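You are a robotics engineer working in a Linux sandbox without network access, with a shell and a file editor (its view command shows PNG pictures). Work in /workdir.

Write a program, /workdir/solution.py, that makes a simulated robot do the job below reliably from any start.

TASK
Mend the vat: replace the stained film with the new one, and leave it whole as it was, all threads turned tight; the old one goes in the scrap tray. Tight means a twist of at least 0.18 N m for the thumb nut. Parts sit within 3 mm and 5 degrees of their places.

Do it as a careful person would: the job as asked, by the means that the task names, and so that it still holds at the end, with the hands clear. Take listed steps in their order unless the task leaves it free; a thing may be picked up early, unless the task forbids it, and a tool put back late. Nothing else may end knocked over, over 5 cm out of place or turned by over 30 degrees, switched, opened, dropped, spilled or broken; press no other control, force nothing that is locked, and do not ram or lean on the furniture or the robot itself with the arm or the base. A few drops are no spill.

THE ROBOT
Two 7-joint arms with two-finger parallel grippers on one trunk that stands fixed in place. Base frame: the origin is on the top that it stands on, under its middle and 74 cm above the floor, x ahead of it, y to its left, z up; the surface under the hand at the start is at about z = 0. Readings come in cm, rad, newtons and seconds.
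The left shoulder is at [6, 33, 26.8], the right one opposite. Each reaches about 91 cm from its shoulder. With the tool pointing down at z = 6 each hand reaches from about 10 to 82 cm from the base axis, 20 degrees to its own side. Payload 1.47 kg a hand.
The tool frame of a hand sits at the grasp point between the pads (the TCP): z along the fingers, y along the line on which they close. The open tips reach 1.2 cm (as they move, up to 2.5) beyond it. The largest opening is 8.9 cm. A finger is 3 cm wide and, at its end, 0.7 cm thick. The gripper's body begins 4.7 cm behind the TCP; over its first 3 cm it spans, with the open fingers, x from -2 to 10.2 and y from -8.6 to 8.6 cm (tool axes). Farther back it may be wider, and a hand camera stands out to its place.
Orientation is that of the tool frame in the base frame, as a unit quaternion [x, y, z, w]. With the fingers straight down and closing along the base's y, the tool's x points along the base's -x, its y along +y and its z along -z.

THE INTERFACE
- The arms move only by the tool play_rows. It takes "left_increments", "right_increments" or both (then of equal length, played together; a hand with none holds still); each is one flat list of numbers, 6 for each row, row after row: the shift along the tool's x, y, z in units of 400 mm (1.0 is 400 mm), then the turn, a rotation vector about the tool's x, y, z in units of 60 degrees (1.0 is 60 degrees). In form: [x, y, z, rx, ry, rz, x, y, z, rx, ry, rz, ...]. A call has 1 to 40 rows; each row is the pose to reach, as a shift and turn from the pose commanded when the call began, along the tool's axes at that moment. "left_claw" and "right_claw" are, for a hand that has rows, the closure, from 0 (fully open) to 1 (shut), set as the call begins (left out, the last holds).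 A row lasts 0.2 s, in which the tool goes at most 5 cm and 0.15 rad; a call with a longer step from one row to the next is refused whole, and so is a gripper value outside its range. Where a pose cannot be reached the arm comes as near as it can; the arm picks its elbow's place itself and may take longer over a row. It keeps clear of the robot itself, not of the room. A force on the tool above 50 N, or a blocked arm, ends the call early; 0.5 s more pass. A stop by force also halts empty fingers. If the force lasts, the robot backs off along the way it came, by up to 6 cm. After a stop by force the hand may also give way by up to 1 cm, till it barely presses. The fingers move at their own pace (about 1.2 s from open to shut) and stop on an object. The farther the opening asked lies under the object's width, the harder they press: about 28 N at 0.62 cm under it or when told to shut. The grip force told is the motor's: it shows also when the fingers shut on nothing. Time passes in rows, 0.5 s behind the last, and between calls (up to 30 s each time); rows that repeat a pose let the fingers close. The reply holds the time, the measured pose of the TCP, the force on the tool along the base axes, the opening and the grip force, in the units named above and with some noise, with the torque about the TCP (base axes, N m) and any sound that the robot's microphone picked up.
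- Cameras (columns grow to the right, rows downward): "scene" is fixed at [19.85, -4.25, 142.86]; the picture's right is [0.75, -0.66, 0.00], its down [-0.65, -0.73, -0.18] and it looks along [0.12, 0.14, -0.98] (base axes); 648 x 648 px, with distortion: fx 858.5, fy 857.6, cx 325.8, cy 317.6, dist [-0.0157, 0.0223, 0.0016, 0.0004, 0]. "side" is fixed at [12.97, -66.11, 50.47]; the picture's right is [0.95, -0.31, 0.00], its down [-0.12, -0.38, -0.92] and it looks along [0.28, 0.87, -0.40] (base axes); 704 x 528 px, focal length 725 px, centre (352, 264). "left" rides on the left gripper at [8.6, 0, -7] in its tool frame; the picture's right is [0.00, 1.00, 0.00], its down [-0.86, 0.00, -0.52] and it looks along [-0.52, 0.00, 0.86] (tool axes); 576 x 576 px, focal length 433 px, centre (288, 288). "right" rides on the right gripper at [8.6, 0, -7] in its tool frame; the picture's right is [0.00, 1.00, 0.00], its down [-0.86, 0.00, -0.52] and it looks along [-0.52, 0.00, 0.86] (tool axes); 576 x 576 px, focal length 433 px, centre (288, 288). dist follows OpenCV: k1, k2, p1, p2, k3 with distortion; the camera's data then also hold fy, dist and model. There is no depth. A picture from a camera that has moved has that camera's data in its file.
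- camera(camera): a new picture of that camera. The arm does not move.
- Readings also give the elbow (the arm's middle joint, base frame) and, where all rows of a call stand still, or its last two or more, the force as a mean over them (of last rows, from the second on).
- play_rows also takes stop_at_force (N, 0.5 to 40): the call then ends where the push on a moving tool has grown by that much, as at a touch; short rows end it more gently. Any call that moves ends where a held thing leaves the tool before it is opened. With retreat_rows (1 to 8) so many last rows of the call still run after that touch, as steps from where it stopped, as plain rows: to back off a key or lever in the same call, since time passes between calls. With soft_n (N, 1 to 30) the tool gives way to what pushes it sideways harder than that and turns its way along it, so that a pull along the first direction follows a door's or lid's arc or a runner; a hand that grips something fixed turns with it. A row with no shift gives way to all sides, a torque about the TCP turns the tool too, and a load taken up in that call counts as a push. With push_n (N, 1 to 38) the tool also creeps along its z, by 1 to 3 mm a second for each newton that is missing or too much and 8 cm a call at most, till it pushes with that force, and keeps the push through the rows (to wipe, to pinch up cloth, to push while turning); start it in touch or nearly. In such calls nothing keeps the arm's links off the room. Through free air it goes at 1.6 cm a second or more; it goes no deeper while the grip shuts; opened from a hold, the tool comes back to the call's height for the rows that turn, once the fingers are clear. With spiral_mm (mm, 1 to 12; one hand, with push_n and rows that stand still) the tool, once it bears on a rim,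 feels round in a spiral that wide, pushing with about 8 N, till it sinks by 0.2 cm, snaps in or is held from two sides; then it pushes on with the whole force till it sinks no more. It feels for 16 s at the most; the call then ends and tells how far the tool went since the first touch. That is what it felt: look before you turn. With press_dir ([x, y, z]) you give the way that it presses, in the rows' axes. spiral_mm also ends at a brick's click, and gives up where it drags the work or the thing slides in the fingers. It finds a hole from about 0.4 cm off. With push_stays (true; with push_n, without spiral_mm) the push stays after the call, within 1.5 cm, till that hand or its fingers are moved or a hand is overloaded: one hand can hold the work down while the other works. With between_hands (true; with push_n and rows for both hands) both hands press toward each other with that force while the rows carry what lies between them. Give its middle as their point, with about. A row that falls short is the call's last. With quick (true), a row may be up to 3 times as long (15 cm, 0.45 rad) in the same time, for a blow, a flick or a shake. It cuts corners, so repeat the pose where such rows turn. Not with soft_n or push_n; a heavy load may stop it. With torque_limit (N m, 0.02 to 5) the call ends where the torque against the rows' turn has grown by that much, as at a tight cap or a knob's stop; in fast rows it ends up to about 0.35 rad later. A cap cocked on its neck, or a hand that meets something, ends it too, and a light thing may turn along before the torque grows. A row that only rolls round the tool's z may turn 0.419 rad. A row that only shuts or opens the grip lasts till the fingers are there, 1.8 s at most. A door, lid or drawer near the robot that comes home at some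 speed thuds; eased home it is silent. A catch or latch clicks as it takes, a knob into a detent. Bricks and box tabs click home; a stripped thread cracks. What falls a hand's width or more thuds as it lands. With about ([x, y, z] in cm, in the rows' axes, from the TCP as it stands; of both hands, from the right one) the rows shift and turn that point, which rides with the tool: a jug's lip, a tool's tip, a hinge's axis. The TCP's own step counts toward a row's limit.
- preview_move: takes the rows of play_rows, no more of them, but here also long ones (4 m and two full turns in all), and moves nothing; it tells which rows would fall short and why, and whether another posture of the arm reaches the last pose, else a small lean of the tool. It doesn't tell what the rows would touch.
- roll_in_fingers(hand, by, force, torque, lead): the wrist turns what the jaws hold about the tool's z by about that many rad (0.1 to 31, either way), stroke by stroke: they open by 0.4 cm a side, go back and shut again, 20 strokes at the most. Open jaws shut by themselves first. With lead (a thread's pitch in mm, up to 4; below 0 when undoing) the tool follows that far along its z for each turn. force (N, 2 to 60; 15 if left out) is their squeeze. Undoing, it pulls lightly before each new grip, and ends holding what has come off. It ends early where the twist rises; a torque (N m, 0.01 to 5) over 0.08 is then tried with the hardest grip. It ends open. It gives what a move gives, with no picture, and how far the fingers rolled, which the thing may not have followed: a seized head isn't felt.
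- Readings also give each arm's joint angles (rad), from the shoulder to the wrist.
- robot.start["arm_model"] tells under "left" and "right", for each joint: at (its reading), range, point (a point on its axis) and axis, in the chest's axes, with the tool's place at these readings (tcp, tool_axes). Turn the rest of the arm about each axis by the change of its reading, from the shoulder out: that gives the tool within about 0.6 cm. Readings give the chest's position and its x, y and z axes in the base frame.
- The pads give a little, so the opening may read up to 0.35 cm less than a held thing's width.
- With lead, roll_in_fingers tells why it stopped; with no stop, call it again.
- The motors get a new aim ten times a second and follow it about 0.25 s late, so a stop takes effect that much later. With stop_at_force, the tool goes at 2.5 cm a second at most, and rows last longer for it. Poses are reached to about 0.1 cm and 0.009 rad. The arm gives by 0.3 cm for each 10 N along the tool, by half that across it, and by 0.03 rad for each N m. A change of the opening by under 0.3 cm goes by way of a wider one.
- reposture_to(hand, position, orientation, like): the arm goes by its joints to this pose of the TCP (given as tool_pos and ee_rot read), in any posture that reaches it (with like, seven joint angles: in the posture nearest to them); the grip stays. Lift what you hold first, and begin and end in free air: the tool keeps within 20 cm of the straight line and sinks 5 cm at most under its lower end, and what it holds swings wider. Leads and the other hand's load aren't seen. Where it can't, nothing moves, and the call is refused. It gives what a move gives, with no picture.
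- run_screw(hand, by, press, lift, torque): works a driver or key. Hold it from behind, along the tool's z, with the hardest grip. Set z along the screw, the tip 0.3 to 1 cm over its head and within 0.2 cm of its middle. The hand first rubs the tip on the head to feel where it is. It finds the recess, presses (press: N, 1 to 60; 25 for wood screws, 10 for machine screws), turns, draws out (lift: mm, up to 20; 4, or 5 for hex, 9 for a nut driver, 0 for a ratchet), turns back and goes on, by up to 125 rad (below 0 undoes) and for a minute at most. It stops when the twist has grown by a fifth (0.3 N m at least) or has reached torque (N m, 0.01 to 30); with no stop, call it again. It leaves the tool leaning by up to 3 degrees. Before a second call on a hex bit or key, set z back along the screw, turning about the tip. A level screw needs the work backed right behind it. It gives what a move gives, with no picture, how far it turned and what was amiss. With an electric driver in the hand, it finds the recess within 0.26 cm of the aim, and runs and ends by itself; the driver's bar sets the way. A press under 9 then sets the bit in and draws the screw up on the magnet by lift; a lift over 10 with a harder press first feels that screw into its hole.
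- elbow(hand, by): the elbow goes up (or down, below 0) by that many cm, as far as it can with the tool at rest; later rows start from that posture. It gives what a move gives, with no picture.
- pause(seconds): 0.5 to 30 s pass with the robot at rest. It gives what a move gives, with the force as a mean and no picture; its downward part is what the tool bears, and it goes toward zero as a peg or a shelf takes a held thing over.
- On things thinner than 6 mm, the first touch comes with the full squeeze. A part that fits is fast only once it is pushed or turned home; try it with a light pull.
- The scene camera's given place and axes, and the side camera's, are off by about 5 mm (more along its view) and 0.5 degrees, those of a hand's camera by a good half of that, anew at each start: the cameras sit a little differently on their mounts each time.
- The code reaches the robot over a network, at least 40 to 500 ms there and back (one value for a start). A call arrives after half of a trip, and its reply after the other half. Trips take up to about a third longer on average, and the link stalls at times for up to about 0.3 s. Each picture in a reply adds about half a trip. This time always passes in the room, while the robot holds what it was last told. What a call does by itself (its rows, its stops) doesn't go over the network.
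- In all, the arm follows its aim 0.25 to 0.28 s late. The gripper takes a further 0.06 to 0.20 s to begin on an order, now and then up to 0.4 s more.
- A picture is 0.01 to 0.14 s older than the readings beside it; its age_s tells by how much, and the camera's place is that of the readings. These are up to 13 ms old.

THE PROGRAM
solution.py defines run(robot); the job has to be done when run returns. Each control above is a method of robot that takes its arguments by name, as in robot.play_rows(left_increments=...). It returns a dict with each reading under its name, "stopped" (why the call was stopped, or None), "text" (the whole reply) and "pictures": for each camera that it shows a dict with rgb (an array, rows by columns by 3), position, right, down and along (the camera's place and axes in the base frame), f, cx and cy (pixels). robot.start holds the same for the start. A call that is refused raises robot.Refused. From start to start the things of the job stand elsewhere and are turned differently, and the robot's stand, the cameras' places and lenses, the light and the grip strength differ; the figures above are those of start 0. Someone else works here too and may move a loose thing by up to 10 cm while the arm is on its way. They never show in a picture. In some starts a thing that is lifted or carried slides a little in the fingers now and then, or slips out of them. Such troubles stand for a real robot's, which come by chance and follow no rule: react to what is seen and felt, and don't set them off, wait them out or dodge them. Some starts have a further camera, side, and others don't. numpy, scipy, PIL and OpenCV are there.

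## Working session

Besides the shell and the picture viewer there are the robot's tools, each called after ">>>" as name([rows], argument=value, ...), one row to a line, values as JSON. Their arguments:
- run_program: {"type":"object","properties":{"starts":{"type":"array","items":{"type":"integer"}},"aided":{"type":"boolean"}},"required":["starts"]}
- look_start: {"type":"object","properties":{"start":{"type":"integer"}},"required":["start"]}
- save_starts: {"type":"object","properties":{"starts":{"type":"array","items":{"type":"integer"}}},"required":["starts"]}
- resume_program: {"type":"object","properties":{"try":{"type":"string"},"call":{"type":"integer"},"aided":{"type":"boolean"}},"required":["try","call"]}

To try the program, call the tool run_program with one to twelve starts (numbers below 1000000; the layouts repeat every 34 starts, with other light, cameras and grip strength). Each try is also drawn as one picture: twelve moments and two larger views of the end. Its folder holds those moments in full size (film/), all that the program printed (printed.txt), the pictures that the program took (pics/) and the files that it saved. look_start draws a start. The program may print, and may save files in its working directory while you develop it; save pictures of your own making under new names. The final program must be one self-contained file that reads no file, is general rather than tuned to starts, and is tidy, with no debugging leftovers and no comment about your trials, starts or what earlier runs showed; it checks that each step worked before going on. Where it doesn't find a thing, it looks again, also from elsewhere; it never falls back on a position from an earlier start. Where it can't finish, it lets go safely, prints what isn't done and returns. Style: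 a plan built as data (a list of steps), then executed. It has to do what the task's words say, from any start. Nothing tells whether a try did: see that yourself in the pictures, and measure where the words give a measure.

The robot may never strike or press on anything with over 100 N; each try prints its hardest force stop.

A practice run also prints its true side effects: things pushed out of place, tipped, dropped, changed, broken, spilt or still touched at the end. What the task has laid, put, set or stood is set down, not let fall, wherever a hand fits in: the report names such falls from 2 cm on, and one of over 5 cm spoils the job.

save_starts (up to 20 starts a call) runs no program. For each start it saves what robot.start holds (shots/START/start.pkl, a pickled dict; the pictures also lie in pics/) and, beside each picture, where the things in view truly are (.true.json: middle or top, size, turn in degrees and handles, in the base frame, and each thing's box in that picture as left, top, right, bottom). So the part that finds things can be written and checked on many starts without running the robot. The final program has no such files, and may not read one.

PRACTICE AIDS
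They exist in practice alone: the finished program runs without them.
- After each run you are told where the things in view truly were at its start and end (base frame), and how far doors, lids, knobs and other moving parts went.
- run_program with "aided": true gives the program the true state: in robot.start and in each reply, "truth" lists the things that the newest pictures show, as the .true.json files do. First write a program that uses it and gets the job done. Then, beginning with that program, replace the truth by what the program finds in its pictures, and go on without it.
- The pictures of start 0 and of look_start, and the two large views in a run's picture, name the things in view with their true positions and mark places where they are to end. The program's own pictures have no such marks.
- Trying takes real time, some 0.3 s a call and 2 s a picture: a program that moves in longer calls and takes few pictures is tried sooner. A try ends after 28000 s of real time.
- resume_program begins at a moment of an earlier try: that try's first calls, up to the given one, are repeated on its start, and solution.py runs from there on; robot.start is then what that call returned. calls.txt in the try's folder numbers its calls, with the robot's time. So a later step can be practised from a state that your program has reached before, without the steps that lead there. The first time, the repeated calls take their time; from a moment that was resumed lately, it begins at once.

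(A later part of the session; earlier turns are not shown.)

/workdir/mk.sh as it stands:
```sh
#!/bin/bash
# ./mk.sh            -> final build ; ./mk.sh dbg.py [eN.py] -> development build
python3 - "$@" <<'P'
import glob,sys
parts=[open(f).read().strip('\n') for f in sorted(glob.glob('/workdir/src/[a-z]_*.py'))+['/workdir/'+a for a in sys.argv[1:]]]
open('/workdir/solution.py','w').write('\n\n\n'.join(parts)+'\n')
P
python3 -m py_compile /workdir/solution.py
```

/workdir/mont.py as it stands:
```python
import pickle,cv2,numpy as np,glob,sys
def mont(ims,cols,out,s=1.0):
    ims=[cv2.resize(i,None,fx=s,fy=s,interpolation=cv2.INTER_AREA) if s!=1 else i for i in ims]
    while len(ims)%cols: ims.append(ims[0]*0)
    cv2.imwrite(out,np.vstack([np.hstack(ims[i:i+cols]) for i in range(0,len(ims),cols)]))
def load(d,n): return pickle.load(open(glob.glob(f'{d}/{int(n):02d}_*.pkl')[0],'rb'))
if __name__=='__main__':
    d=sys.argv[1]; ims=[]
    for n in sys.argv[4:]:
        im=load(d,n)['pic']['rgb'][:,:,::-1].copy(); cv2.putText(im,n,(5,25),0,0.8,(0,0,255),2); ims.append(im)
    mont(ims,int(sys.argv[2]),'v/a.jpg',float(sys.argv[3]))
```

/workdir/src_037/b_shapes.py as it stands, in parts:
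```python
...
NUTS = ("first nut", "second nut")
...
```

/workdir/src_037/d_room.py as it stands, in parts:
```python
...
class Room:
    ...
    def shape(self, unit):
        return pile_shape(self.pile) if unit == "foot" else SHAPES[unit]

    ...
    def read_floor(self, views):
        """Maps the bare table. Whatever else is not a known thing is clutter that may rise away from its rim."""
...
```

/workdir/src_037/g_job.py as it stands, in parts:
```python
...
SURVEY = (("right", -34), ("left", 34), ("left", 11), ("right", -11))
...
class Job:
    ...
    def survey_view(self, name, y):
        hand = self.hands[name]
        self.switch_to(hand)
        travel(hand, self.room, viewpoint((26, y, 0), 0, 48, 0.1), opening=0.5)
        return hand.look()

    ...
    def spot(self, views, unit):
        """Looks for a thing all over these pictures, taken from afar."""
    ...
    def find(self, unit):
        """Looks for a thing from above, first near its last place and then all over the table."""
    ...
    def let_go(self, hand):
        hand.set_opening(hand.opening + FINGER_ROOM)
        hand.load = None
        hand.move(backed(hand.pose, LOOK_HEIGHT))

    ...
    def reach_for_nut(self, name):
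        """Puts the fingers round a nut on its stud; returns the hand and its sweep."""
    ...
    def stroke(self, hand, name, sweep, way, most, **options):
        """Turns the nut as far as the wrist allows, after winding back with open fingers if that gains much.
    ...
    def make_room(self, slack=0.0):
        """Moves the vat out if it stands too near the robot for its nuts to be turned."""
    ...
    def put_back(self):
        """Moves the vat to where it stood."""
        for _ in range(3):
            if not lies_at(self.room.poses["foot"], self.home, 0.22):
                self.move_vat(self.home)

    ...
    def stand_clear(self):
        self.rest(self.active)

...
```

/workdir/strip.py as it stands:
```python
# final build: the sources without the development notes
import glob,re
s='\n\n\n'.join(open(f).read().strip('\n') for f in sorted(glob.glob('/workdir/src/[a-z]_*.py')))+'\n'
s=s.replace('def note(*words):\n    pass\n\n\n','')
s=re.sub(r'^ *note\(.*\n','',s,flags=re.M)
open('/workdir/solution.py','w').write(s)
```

```bash
cd /workdir && for s in 171 172 174 177 179; do echo == $s; paste <(ls runs/037_start$s/pics | grep png | tail -n +5 | sed 's/.png//') <(grep camera runs/037_start$s/calls.txt | awk '{print $2}') | awk '{printf "%s ", $1}' | sed 's/_right/R/g; s/_left/L/g' | cut -d' ' -f20-70; done; python3 - <<'P'
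import cv2,sys,glob
sys.path.insert(0,'/workdir')
from mont import mont
ims=[]
for s in range(171,183):
    f=sorted(glob.glob(f'/workdir/runs/037_start{s}/film/*.png'))[-1]
    im=cv2.imread(f); h,w=im.shape[:2]; im=cv2.resize(im[:,(w-h)//2:(w+h)//2],(576,576)); cv2.putText(im,f'{s}',(5,40),0,1.4,(0,0,255),3); ims.append(im)
mont(ims,4,'/workdir/v/a.jpg',0.62)
P
```

```text
== 171
185R 193R 196R 202R 205R 212R 216R 221R 225R 228R 236R 240R 245R 248R 257R 260R 264R 271R 274R 284R 288R 295R 298R 311R 314R 323R 326R 338R 341R 349R 352R 363R 398R 401R 409R 412R 453R 456R 474R 478R 501R 504R 522R 525R 528R 531R 
== 172
193R 201R 204R 209R 214R 222R 226R 231R 234R 237R 245R 250R 253R 256R 260R 263R 270R 274R 279R 282R 290R 293R 308R 312R 320R 323R 337R 341R 348R 351R 366R 369R 378R 381R 424R 427R 438R 441R 489R 492R 507R 510R 528R 531R 548R 551R 555R 558R 
== 174
191R 199R 202R 208R 211R 221R 224R 230R 233R 236R 245R 248R 253R 257R 266R 269R 287R 290R 300R 303R 315R 318R 330R 333R 346R 349R 356R 359R 397R 400R 410R 413R 422R 425R 430R 434R 444R 448R 453R 456R 466R 469R 510R 513R 528R 531R 548R 551R 568R 571R 574R
== 177
177R 183R 186R 194R 198R 204R 207R 210R 218R 221R 227R 230R 241R 244R 251R 254R 260R 263R 270R 274R 288R 292R 300R 304R 318R 321R 330R 333R 346R 349R 358R 361R 405R 409R 416R 419R 458R 461R 479R 482R 497R 500R 515R 518R 521R 524R 
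== 179
183R 191R 194R 200R 207L 210L 213L 216L 219L 223L 230L 234L 239L 242L 245L 253L 256L 262L 265L 272L 276L 287L 290L 297L 300L 311L 314L 322L 325L 341L 344L 351L 354L 396L 401R 409R 414R 458R 461R 478R 481R 497R 500R 515R 518R 521R 524R 
```

View /workdir/v/a.jpg

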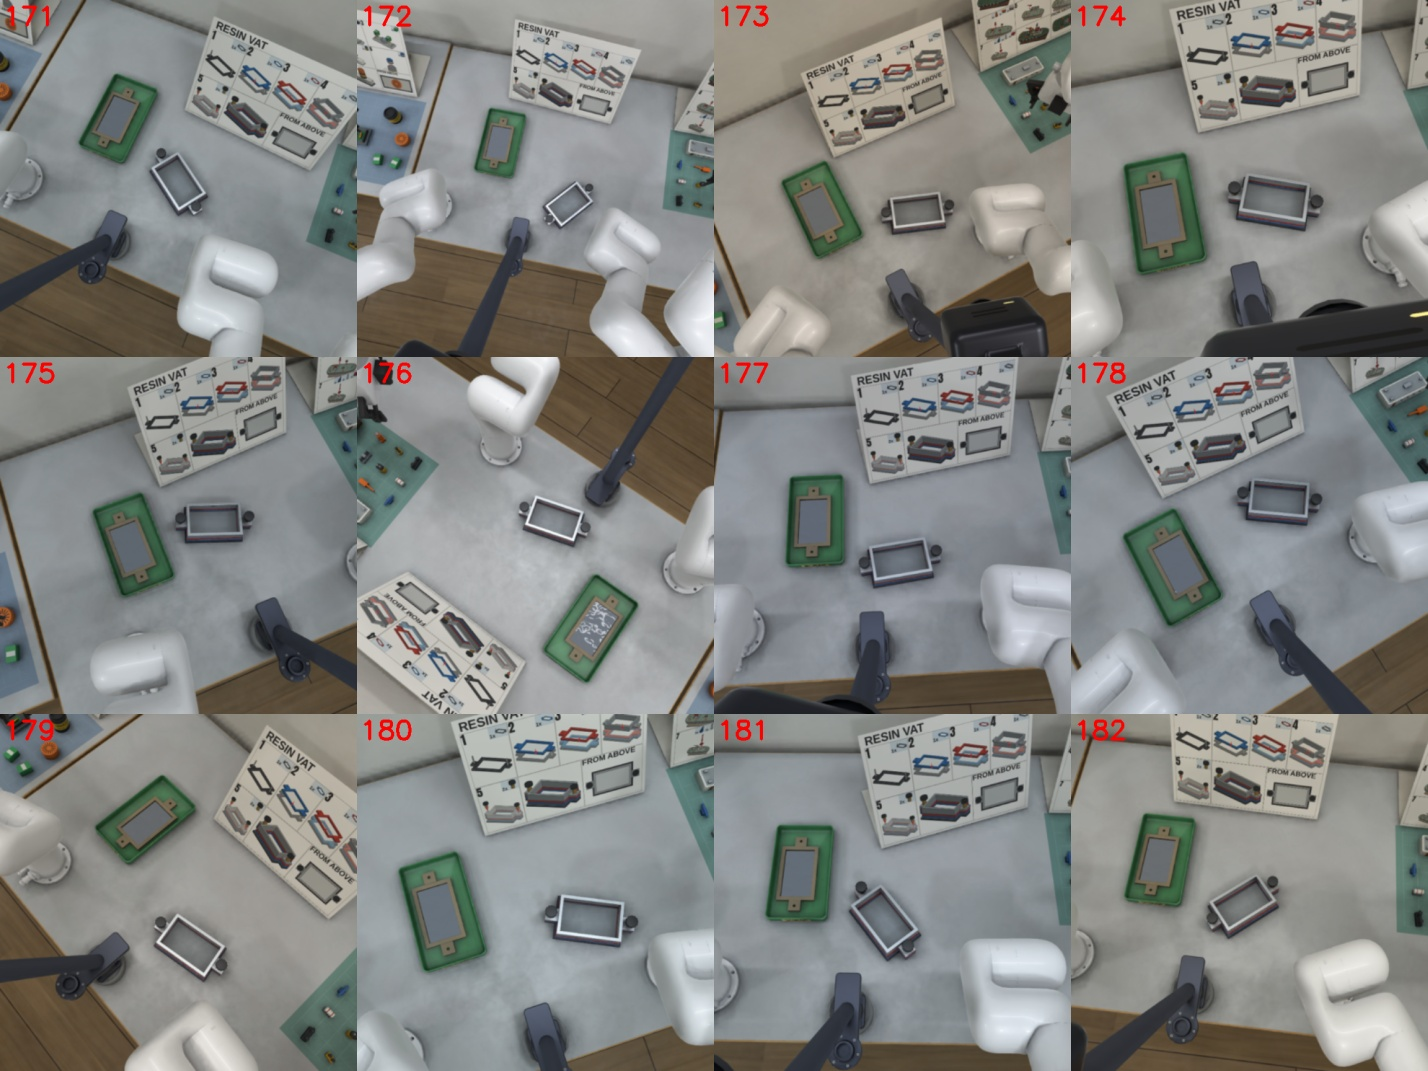

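```bash
cd /workdir && python3 - <<'P'
import cv2,sys,glob
sys.path.insert(0,'/workdir')
from mont import mont
L=[(171,n) for n in (248,257,260,264,271,274)]+[(172,n) for n in (237,245,250,253,256,263)]+[(174,n) for n in (413,422,425,430,434,444)]+[(177,n) for n in (230,241,244,251,254,263)]+[(179,n) for n in (396,401,409,414,458,461)]
ims=[]
for s,n in L:
    im=cv2.imread(glob.glob(f'/workdir/runs/037_start{s}/pics/{n:03d}_*.png')[0]); cv2.putText(im,f'{s}:{n}',(5,40),0,1.4,(0,0,255),3); ims.append(im)
mont(ims,6,'/workdir/v/a.jpg',0.42)
P
```

```text
(no output)
```

View /workdir/v/a.jpg

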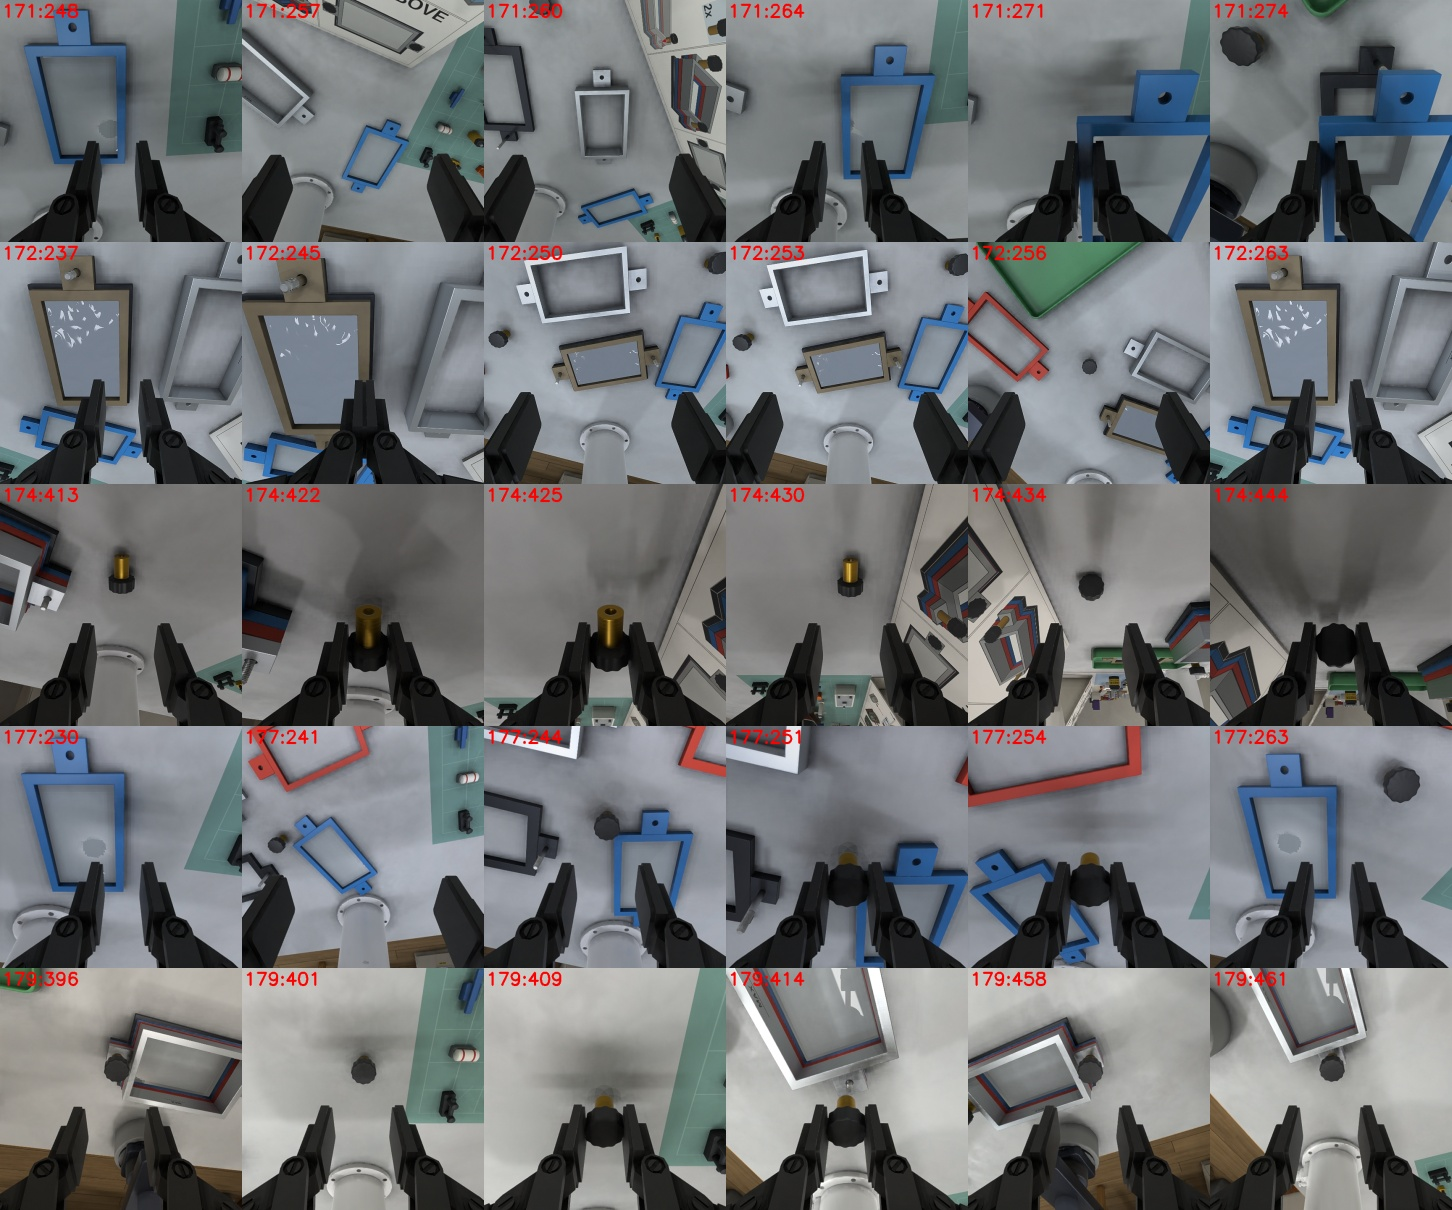

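```bash
cd /workdir && cat > e17.py <<'P'
def run(robot):
    job = Job(robot)
    job.room.pile = ["foot", "new film", "seal", "wall", *NUTS]
    views = [job.survey_view(*stance) for stance in SURVEY]
    print(job.spot(views, "foot"), job.spot(views, "tray"))
    job.room.read_floor(views)
    job.home = job.room.poses["foot"]
    job.make_room()
    for name in NUTS:
        hand, sweep = job.reach_for_nut(name)
        twists = []
        for _ in range(3):
            job.stroke(hand, name, sweep, 1, 0.05)
            twists.append(hand.twist)
        print(name, "twists", twists)
        job.let_go(hand)
    job.put_back()
    job.find("foot")
P
./mk.sh e17.py; for s in 175 176; do tail -1 runs/037_start$s/calls.txt; done
```

```text
449 901.7 s play_rows
469 973.1 s play_rows
```

>>> resume_program(try="037_start175", call=449)

```text
start 175: the program ran to its end; ended at 991 s after 65 calls; force stops 0; side effects: none; picture: runs/038_start175/film.png
truly, at the start (base frame, cm): vat foot middle [31.8, 1.9, 2.5], turned -110.0 degrees; new film middle [21.8, -18.9, 0.5], turned -14.0 degrees; seal frame middle [31.8, 1.9, 2.2], turned -110.0 degrees; vat wall middle [31.8, 1.9, 4.0], turned -110.0 degrees; thumb nut middle [34.9, 10.4, 5.3], turned -110.0 degrees; thumb nut middle [28.8, -6.6, 5.3], turned -110.0 degrees; stained film middle [31.8, 1.9, 1.4], turned -110.0 degrees; scrap tray top [34.6, 24.5, 0.4], turned 0.0 degrees; vat leaflet middle [58.8, -8.6, 13.3], turned -86.0 degrees; scrap tray middle [34.6, 24.5, 1.3], turned 0.0 degrees; charcoal cartridge middle [36.8, 68.0, 2.9], turned -90.0 degrees; vent cap middle [28.3, 62.0, 1.3], turned -90.0 degrees
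truly, at the end (base frame, cm): vat foot middle [32.0, 2.0, 2.5], turned -110.0 degrees; new film middle [32.0, 2.0, 1.3], turned 70.0 degrees; seal frame middle [32.0, 2.0, 2.2], turned -110.0 degrees; vat wall middle [32.0, 2.0, 4.0], turned -110.0 degrees; thumb nut middle [35.0, 10.5, 5.3], turned -103.0 degrees; thumb nut middle [29.0, -6.5, 5.3], turned 164.0 degrees; stained film middle [34.2, 25.5, 0.9], turned -179.0 degrees; scrap tray top [34.6, 24.5, 0.4], turned 0.0 degrees; vent cap middle [28.3, 62.0, 1.3], turned -90.0 degrees; battery pack middle [18.8, 62.0, 1.1], turned -101.0 degrees; vat leaflet middle [58.8, -8.6, 13.3], turned -86.0 degrees; scrap tray middle [34.6, 24.5, 1.3], turned 0.0 degrees; charcoal cartridge middle [36.8, 68.0, 2.9], turned -90.0 degrees; filter chassis middle [26.8, 83.0, 1.1], turned -90.0 degrees
True True
first nut twists [0.34, 0.36, 0.28]
second nut twists [0.46, 0.57, 0.41]
```

>>> resume_program(try="037_start176", call=469)

```text
start 176: the program crashed; ended at 1111 s after 73 calls; force stops 0; side effects: none; picture: runs/039_start176/film.png
truly, at the start (base frame, cm): vat foot middle [16.1, -6.0, 2.5], turned -73.0 degrees; new film middle [38.6, -31.4, 0.5], turned 11.0 degrees; seal frame middle [16.1, -6.0, 2.2], turned -73.0 degrees; vat wall middle [16.1, -6.0, 4.0], turned -73.0 degrees; thumb nut middle [13.5, 2.6, 5.3], turned -73.0 degrees; thumb nut middle [18.8, -14.6, 5.3], turned -73.0 degrees; stained film middle [16.1, -6.0, 1.4], turned -73.0 degrees; scrap tray top [34.6, 19.5, 0.4], turned 0.0 degrees; scrap tray middle [34.6, 19.5, 1.3], turned 0.0 degrees; vat leaflet middle [62.1, -10.6, 13.3], turned -90.0 degrees
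truly, at the end (base frame, cm): vat foot middle [30.2, -2.0, 2.5], turned -74.0 degrees; new film middle [30.2, -2.1, 1.4], turned -74.0 degrees; seal frame middle [30.3, -2.0, 2.3], turned -74.0 degrees; vat wall middle [30.2, -2.1, 4.0], turned -74.0 degrees; thumb nut middle [27.7, 6.6, 5.3], turned -33.0 degrees; thumb nut middle [28.1, -32.1, 1.2], turned 69.0 degrees; stained film middle [34.3, 20.5, 0.9], turned 180.0 degrees; scrap tray top [34.6, 19.5, 0.4], turned 0.0 degrees; vat leaflet middle [62.1, -10.6, 13.3], turned -90.0 degrees; vent cap middle [28.3, 57.0, 1.3], turned -90.0 degrees; battery pack middle [18.8, 57.0, 1.1], turned -101.0 degrees; scrap tray middle [34.6, 19.5, 1.3], turned 0.0 degrees; charcoal cartridge middle [36.8, 63.0, 2.9], turned -90.0 degrees; filter chassis middle [26.8, 78.0, 1.1], turned -90.0 degrees; radar scanner middle [39.4, -49.5, 0.8], turned -93.0 degrees; life raft middle [33.1, -50.5, 1.1], turned -92.0 degrees
True True
first nut twists [0.04, 0.05, 0.02]
Traceback (most recent call last):
  File "solution.py", line 2071, in run
    job.stroke(hand, name, sweep, 1, 0.05)
    ~~~~~~~~~~^^^^^^^^^^^^^^^^^^^^^^^^^^^^
  File "solution.py", line 1809, in stroke
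    raise Trouble("the fingers are not on the nut")
<run_path>.Trouble: the fingers are not on the nut
```

```bash
cd /workdir && cp solution_037.py solution.py; ls runs/039_start176 runs/039_start176/film; ls runs/039_start176/pics | grep png | tr '\n' ' '; echo; head -5 runs/039_start176/calls.txt; wc -l runs/039_start176/calls.txt; ls runs/037_start176/film; ls runs/037_start176/pics | grep png | tail -22 | tr '\n' ' '
```

```text
runs/039_start176:
calls.txt
film
film.png
pics
printed.txt
solution.py

runs/039_start176/film:
00_0s.png
01_50s.png
02_87s.png
03_130s.png
04_188s.png
05_267s.png
06_369s.png
07_516s.png
08_716s.png
09_842s.png
10_984s.png
11_1111s.png
526_right.png 531_left.png 534_left.png 540_right.png 543_right.png 546_right.png 549_right.png 552_right.png 555_right.png 559_right.png 574_right.png 577_right.png 593_right.png 
1 0.3 s preview_move
2 5.7 s play_rows
3 7.2 s play_rows
4 7.5 s camera
5 8.2 s preview_move
542 runs/039_start176/calls.txt
00_0s.png
01_51s.png
02_78s.png
03_115s.png
04_171s.png
05_241s.png
06_305s.png
07_423s.png
08_585s.png
09_768s.png
10_858s.png
11_973s.png
310_right.png 313_right.png 321_right.png 325_right.png 339_right.png 342_right.png 350_right.png 353_right.png 396_right.png 399_right.png 407_right.png 410_right.png 454_right.png 457_right.png 474_right.png 478_right.png 493_right.png 496_right.png 511_right.png 514_right.png 517_right.png 520_right.png 
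```

View /workdir/runs/039_start176/film.png

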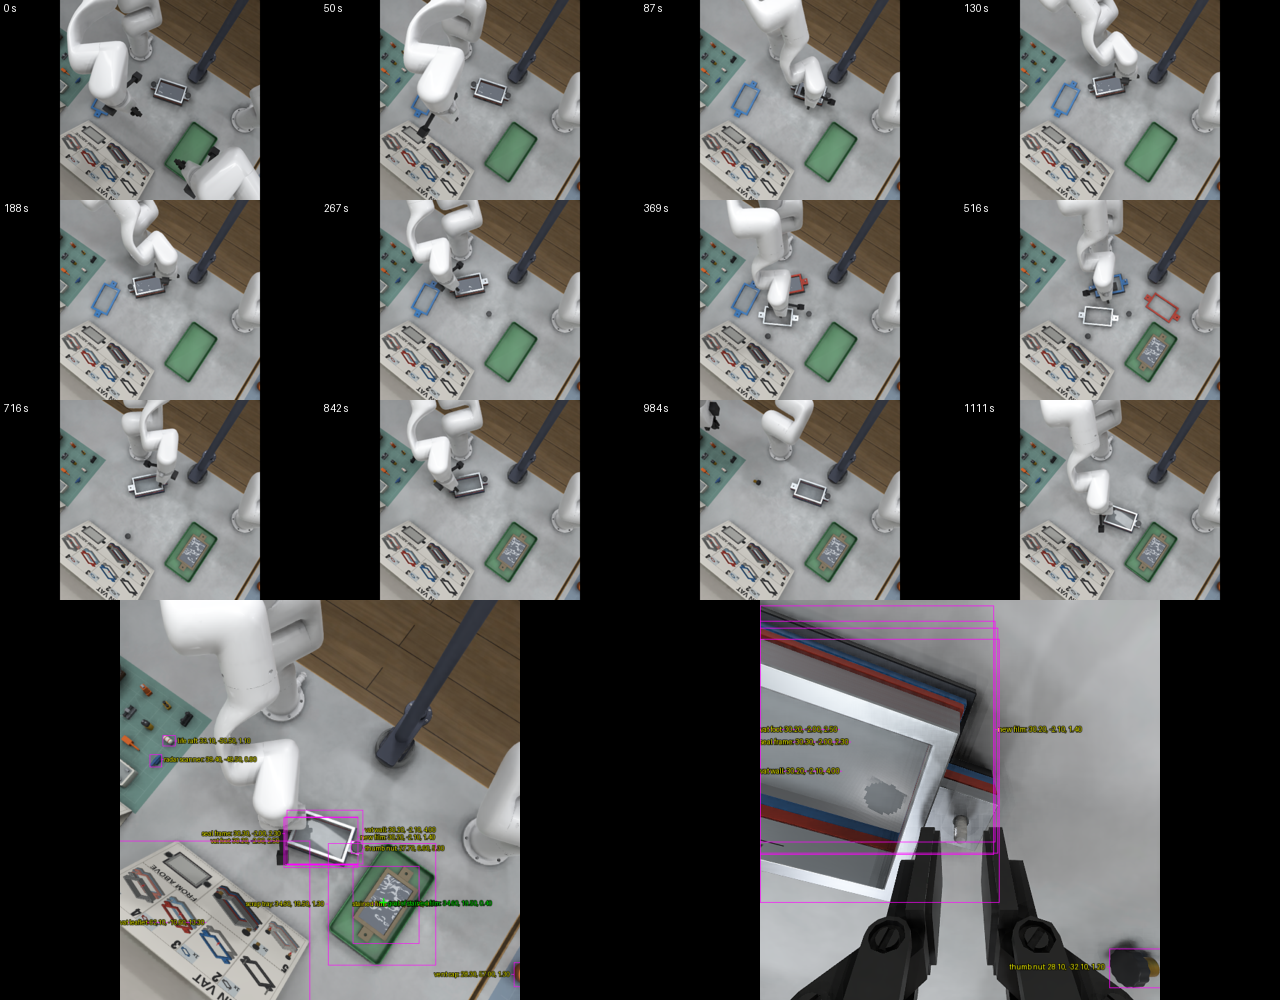

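```bash
cd /workdir && cat > e18.py <<'P'
def angles(hand):
    r = hand.robot.camera(camera="scene")
    return [(t.get("middle"), t.get("turned", t.get("turn"))) for t in r.get("truth", []) if "nut" in str(t.get("name"))] or r.get("truth")
def probe(job):
    print("before", angles(job.active))
    job.make_room()
    for name in NUTS:
        hand, sweep = job.reach_for_nut(name)
        twists = []
        for _ in range(3):
            job.stroke(hand, name, sweep, 1, 0.05)
            twists.append(hand.twist)
        print(name, "twists", twists)
        job.let_go(hand)
    job.put_back()
    job.stand_clear()
PLAN = PLAN + [("probe", probe, ())]
P
./mk.sh e18.py; python3 -c "
import json,glob
print(json.load(open(sorted(glob.glob('shots/0/pics/*scene*.true.json'))[0])))" | head -c 700
```

```text
{'time_s': 0.0, 'things': [{'name': 'vat foot', 'centre': [15.3, 13.7, 2.5], 'size': [20.6, 10.4, 5.0], 'yaw': -59.0, 'tilt': 0, 'foot_top_z': [0.0, 5.0], 'box': [178, 371, 302, 461]}, {'name': 'new film', 'centre': [36.1, -1.7, 0.5], 'size': [20.6, 9.6, 0.9], 'yaw': 18.0, 'tilt': 0, 'foot_top_z': [0.0, 0.9], 'box': [347, 397, 431, 461]}, {'name': 'seal frame', 'centre': [15.3, 13.7, 2.2], 'size': [20.6, 9.4, 0.9], 'yaw': -59.0, 'tilt': 0, 'foot_top_z': [1.8, 2.7], 'box': [176, 381, 301, 457]}, {'name': 'vat wall', 'centre': [15.3, 13.7, 4.0], 'size': [20.6, 9.2, 2.6], 'yaw': -59.0, 'tilt': 0, 'foot_top_z': [2.7, 5.3], 'box': [175, 373, 301, 456]}, {'name': 'thumb nut', 'centre': [10.7, 21.4
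```

```bash
cd /workdir && python3 - <<'P'
s=open('e18.py').read()
a=s.index('    return [(t.get'); b=s.index('def probe')
s=s[:a]+'''    t = r.get("truth") or []
    t = t.get("things", t) if isinstance(t, dict) else t
    return str([(x.get("centre"), x.get("yaw")) for x in t if "thumb" in x["name"]] if t and "name" in t[0] else t)[:400]
'''+s[b:]
open('e18.py','w').write(s)
P
./mk.sh e18.py; tail -22 solution.py
```

```text
        print("The vat is mended.")


def angles(hand):
    r = hand.robot.camera(camera="scene")
    t = r.get("truth") or []
    t = t.get("things", t) if isinstance(t, dict) else t
    return str([(x.get("centre"), x.get("yaw")) for x in t if "thumb" in x["name"]] if t and "name" in t[0] else t)[:400]
def probe(job):
    print("before", angles(job.active))
    job.make_room()
    for name in NUTS:
        hand, sweep = job.reach_for_nut(name)
        twists = []
        for _ in range(3):
            job.stroke(hand, name, sweep, 1, 0.05)
            twists.append(hand.twist)
        print(name, "twists", twists)
        job.let_go(hand)
    job.put_back()
    job.stand_clear()
PLAN = PLAN + [("probe", probe, ())]
```

>>> run_program(starts=[176,172,179,181], aided=true)

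```text
start 176: the program ran to its end; ended at 1077 s after 558 calls; force stops 0; side effects: none; picture: runs/040_start176/film.png
truly, at the start (base frame, cm): vat foot middle [16.1, -6.0, 2.5], turned -73.0 degrees; new film middle [38.6, -31.4, 0.5], turned 11.0 degrees; seal frame middle [16.1, -6.0, 2.2], turned -73.0 degrees; vat wall middle [16.1, -6.0, 4.0], turned -73.0 degrees; thumb nut middle [13.5, 2.6, 5.3], turned -73.0 degrees; thumb nut middle [18.8, -14.6, 5.3], turned -73.0 degrees; stained film middle [16.1, -6.0, 1.4], turned -73.0 degrees; scrap tray top [34.6, 19.5, 0.4], turned 0.0 degrees; scrap tray middle [34.6, 19.5, 1.3], turned 0.0 degrees; vat leaflet middle [62.1, -10.6, 13.3], turned -90.0 degrees
truly, at the end (base frame, cm): vat foot middle [16.2, -6.1, 2.5], turned -73.0 degrees; new film middle [16.1, -6.1, 1.3], turned -73.0 degrees; seal frame middle [16.2, -6.1, 2.2], turned -73.0 degrees; vat wall middle [16.2, -6.1, 4.0], turned -73.0 degrees; thumb nut middle [13.5, 2.5, 5.3], turned -56.0 degrees; thumb nut middle [18.8, -14.7, 5.3], turned 85.0 degrees; stained film middle [34.4, 20.4, 0.9], turned -180.0 degrees; scrap tray top [34.6, 19.5, 0.4], turned 0.0 degrees; vent cap middle [28.3, 57.0, 1.3], turned -90.0 degrees; battery pack middle [18.8, 57.0, 1.1], turned -101.0 degrees; towing post middle [25.6, -50.5, 1.4], turned -86.0 degrees; bollard middle [25.6, -57.5, 1.0], turned -102.0 degrees; smoke stack middle [33.1, -57.5, 2.0], turned -81.0 degrees; life raft middle [33.1, -50.5, 1.1], turned -92.0 degrees; crane post middle [25.6, -64.5, 2.2], turned -101.0 degrees; charcoal cartridge middle [36.8, 63.0, 2.9], turned -90.0 degrees
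put on the wall: the right hand did not arrive: stopped in row 10 (right hand): the held thing left the tool; the commanded pose is now the measured one
before [([13.6, 2.7, 5.3], -52.0), ([18.9, -14.5, 5.3], 87.0)]
first nut twists [0.42, 0.37, 0.3]
second nut twists [0.34, 0.31, 0.41]
The vat is mended.

start 172: the program ran to its end; ended at 984 s after 538 calls; force stops 0; side effects: none; picture: runs/040_start172/film.png
truly, at the start (base frame, cm): vat foot middle [15.9, -15.1, 2.5], turned -41.0 degrees; new film middle [34.4, -38.8, 0.5], turned 14.0 degrees; seal frame middle [15.9, -15.1, 2.2], turned -41.0 degrees; vat wall middle [15.9, -15.1, 4.0], turned -41.0 degrees; thumb nut middle [9.1, -9.1, 5.3], turned -41.0 degrees; thumb nut middle [22.7, -21.0, 5.3], turned -41.0 degrees; stained film middle [15.9, -15.1, 1.4], turned -41.0 degrees; scrap tray top [34.6, 14.5, 0.4], turned 0.0 degrees; vat leaflet middle [62.1, -5.9, 13.3], turned -94.0 degrees; radar scanner middle [39.4, -54.5, 0.8], turned -93.0 degrees; scrap tray middle [34.6, 14.5, 1.3], turned 0.0 degrees; life raft middle [33.1, -55.5, 1.1], turned -92.0 degrees; smoke stack middle [33.1, -62.5, 2.0], turned -81.0 degrees; deckhouse middle [47.1, -63.0, 1.7], turned -91.0 degrees; crane jib middle [39.7, -62.7, 1.2], turned -92.0 degrees; towing post middle [25.6, -55.5, 1.4], turned -86.0 degrees
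truly, at the end (base frame, cm): vat foot middle [16.0, -15.1, 2.5], turned -41.0 degrees; new film middle [16.0, -15.2, 1.3], turned 139.0 degrees; seal frame middle [16.0, -15.1, 2.2], turned -41.0 degrees; vat wall middle [16.0, -15.1, 4.0], turned -41.0 degrees; thumb nut middle [9.2, -9.2, 5.3], turned 111.0 degrees; thumb nut middle [22.8, -21.0, 5.3], turned -124.0 degrees; stained film middle [34.6, 15.6, 0.9], turned -179.0 degrees; scrap tray top [34.6, 14.5, 0.4], turned 0.0 degrees; battery pack middle [18.8, 52.0, 1.1], turned -101.0 degrees; vent cap middle [28.3, 52.0, 1.3], turned -90.0 degrees; towing post middle [25.6, -55.5, 1.4], turned -86.0 degrees; life raft middle [33.1, -55.5, 1.1], turned -92.0 degrees; bollard middle [25.6, -62.5, 1.0], turned -102.0 degrees; charcoal cartridge middle [36.8, 58.0, 2.9], turned -90.0 degrees; smoke stack middle [33.1, -62.5, 2.0], turned -81.0 degrees; crane post middle [25.6, -69.5, 2.2], turned -101.0 degrees
before [([9.0, -9.2, 5.3], 112.0), ([22.5, -21.1, 5.3], -121.0)]
first nut twists [0.27, 0.32, 0.4]
second nut twists [0.44, 0.51, 0.5]
The vat is mended.

start 179: the program ran to its end; ended at 917 s after 550 calls; force stops 0; side effects: none; picture: runs/040_start179/film.png
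truly, at the start (base frame, cm): vat foot middle [18.9, -10.9, 2.5], turned -78.0 degrees; new film middle [31.8, -22.1, 0.5], turned 29.0 degrees; seal frame middle [18.9, -10.9, 2.2], turned -78.0 degrees; vat wall middle [18.9, -10.9, 4.0], turned -78.0 degrees; thumb nut middle [17.0, -2.1, 5.3], turned -78.0 degrees; thumb nut middle [20.8, -19.7, 5.3], turned -78.0 degrees; stained film middle [18.9, -10.9, 1.4], turned -78.0 degrees; scrap tray top [34.6, 24.5, 0.4], turned 0.0 degrees; vat leaflet middle [59.7, -8.7, 13.3], turned -88.0 degrees; scrap tray middle [34.6, 24.5, 1.3], turned 0.0 degrees; radar scanner middle [39.4, -44.5, 0.8], turned -93.0 degrees; life raft middle [33.1, -45.5, 1.1], turned -92.0 degrees; towing post middle [25.6, -45.5, 1.4], turned -86.0 degrees; smoke stack middle [33.1, -52.5, 2.0], turned -81.0 degrees; deckhouse middle [47.1, -53.0, 1.7], turned -91.0 degrees; bollard middle [25.6, -52.5, 1.0], turned -102.0 degrees
truly, at the end (base frame, cm): vat foot middle [19.0, -10.8, 2.5], turned -78.0 degrees; new film middle [19.0, -10.8, 1.3], turned -78.0 degrees; seal frame middle [18.9, -10.8, 2.2], turned -78.0 degrees; vat wall middle [18.9, -10.9, 4.0], turned -78.0 degrees; thumb nut middle [17.1, -2.0, 5.3], turned -147.0 degrees; thumb nut middle [20.8, -19.6, 5.3], turned -52.0 degrees; stained film middle [34.5, 23.6, 0.9], turned 0.0 degrees; scrap tray top [34.6, 24.5, 0.4], turned 0.0 degrees; crane post middle [25.6, -59.5, 2.2], turned -101.0 degrees; bollard middle [25.6, -52.5, 1.0], turned -102.0 degrees; towing post middle [25.6, -45.5, 1.4], turned -86.0 degrees; smoke stack middle [33.1, -52.5, 2.0], turned -81.0 degrees; vent cap middle [28.3, 62.0, 1.3], turned -90.0 degrees; battery pack middle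 [18.8, 62.0, 1.1], turned -101.0 degrees; life raft middle [33.1, -45.5, 1.1], turned -92.0 degrees; crane jib middle [39.7, -52.7, 1.2], turned -92.0 degrees
screw on the second nut: the second nut is in the hand that turns it less well
before [([17.1, -2.1, 5.3], -145.0), ([20.8, -19.7, 5.3], -49.0)]
first nut twists [0.39, 0.4, 0.32]
second nut twists [0.43, 0.43, 0.44]
The vat is mended.

start 181: the program ran to its end; ended at 833 s after 479 calls; force stops 0; side effects: none; picture: runs/040_start181/film.png
truly, at the start (base frame, cm): vat foot middle [21.3, -6.9, 2.5], turned -143.0 degrees; new film middle [24.9, -34.5, 0.5], turned -1.0 degrees; seal frame middle [21.3, -6.9, 2.2], turned -143.0 degrees; vat wall middle [21.3, -6.9, 4.0], turned -143.0 degrees; thumb nut middle [28.4, -1.5, 5.3], turned -143.0 degrees; thumb nut middle [14.1, -12.4, 5.3], turned -143.0 degrees; stained film middle [21.3, -6.9, 1.4], turned -143.0 degrees; scrap tray top [34.6, 14.5, 0.4], turned 0.0 degrees; vat leaflet middle [57.5, -22.6, 13.3], turned -72.0 degrees; scrap tray middle [34.6, 14.5, 1.3], turned 0.0 degrees; radar scanner middle [39.4, -54.5, 0.8], turned -93.0 degrees
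truly, at the end (base frame, cm): vat foot middle [21.4, -7.0, 2.5], turned -143.0 degrees; new film middle [21.4, -7.1, 1.3], turned 37.0 degrees; seal frame middle [21.5, -7.0, 2.2], turned -142.0 degrees; vat wall middle [21.5, -7.0, 4.0], turned -142.0 degrees; thumb nut middle [28.6, -1.6, 5.3], turned -178.0 degrees; thumb nut middle [14.3, -12.5, 5.3], turned -129.0 degrees; stained film middle [33.9, 15.4, 0.9], turned 180.0 degrees; scrap tray top [34.6, 14.5, 0.4], turned 0.0 degrees; battery pack middle [18.8, 52.0, 1.1], turned -101.0 degrees; vent cap middle [28.3, 52.0, 1.3], turned -90.0 degrees; towing post middle [25.6, -55.5, 1.4], turned -86.0 degrees; life raft middle [33.1, -55.5, 1.1], turned -92.0 degrees; charcoal cartridge middle [36.8, 58.0, 2.9], turned -90.0 degrees; radar scanner middle [39.4, -54.5, 0.8], turned -93.0 degrees; filter chassis middle [26.8, 73.0, 1.1], turned -90.0 degrees; deckhouse middle [47.1, -63.0, 1.7], turned -91.0 degrees
before [([28.6, -1.6, 5.3], -171.0), ([14.2, -12.5, 5.3], -129.0)]
first nut twists [0.37, 0.29, 0.36]
second nut twists [0.28, 0.35, 0.34]
The vat is mended.
```

```bash
cd /workdir && python3 strip.py && cmp solution.py solution_037.py && echo same && python3 -m py_compile solution.py && grep -c "probe\|truth" solution.py
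```

```text
same
0
```

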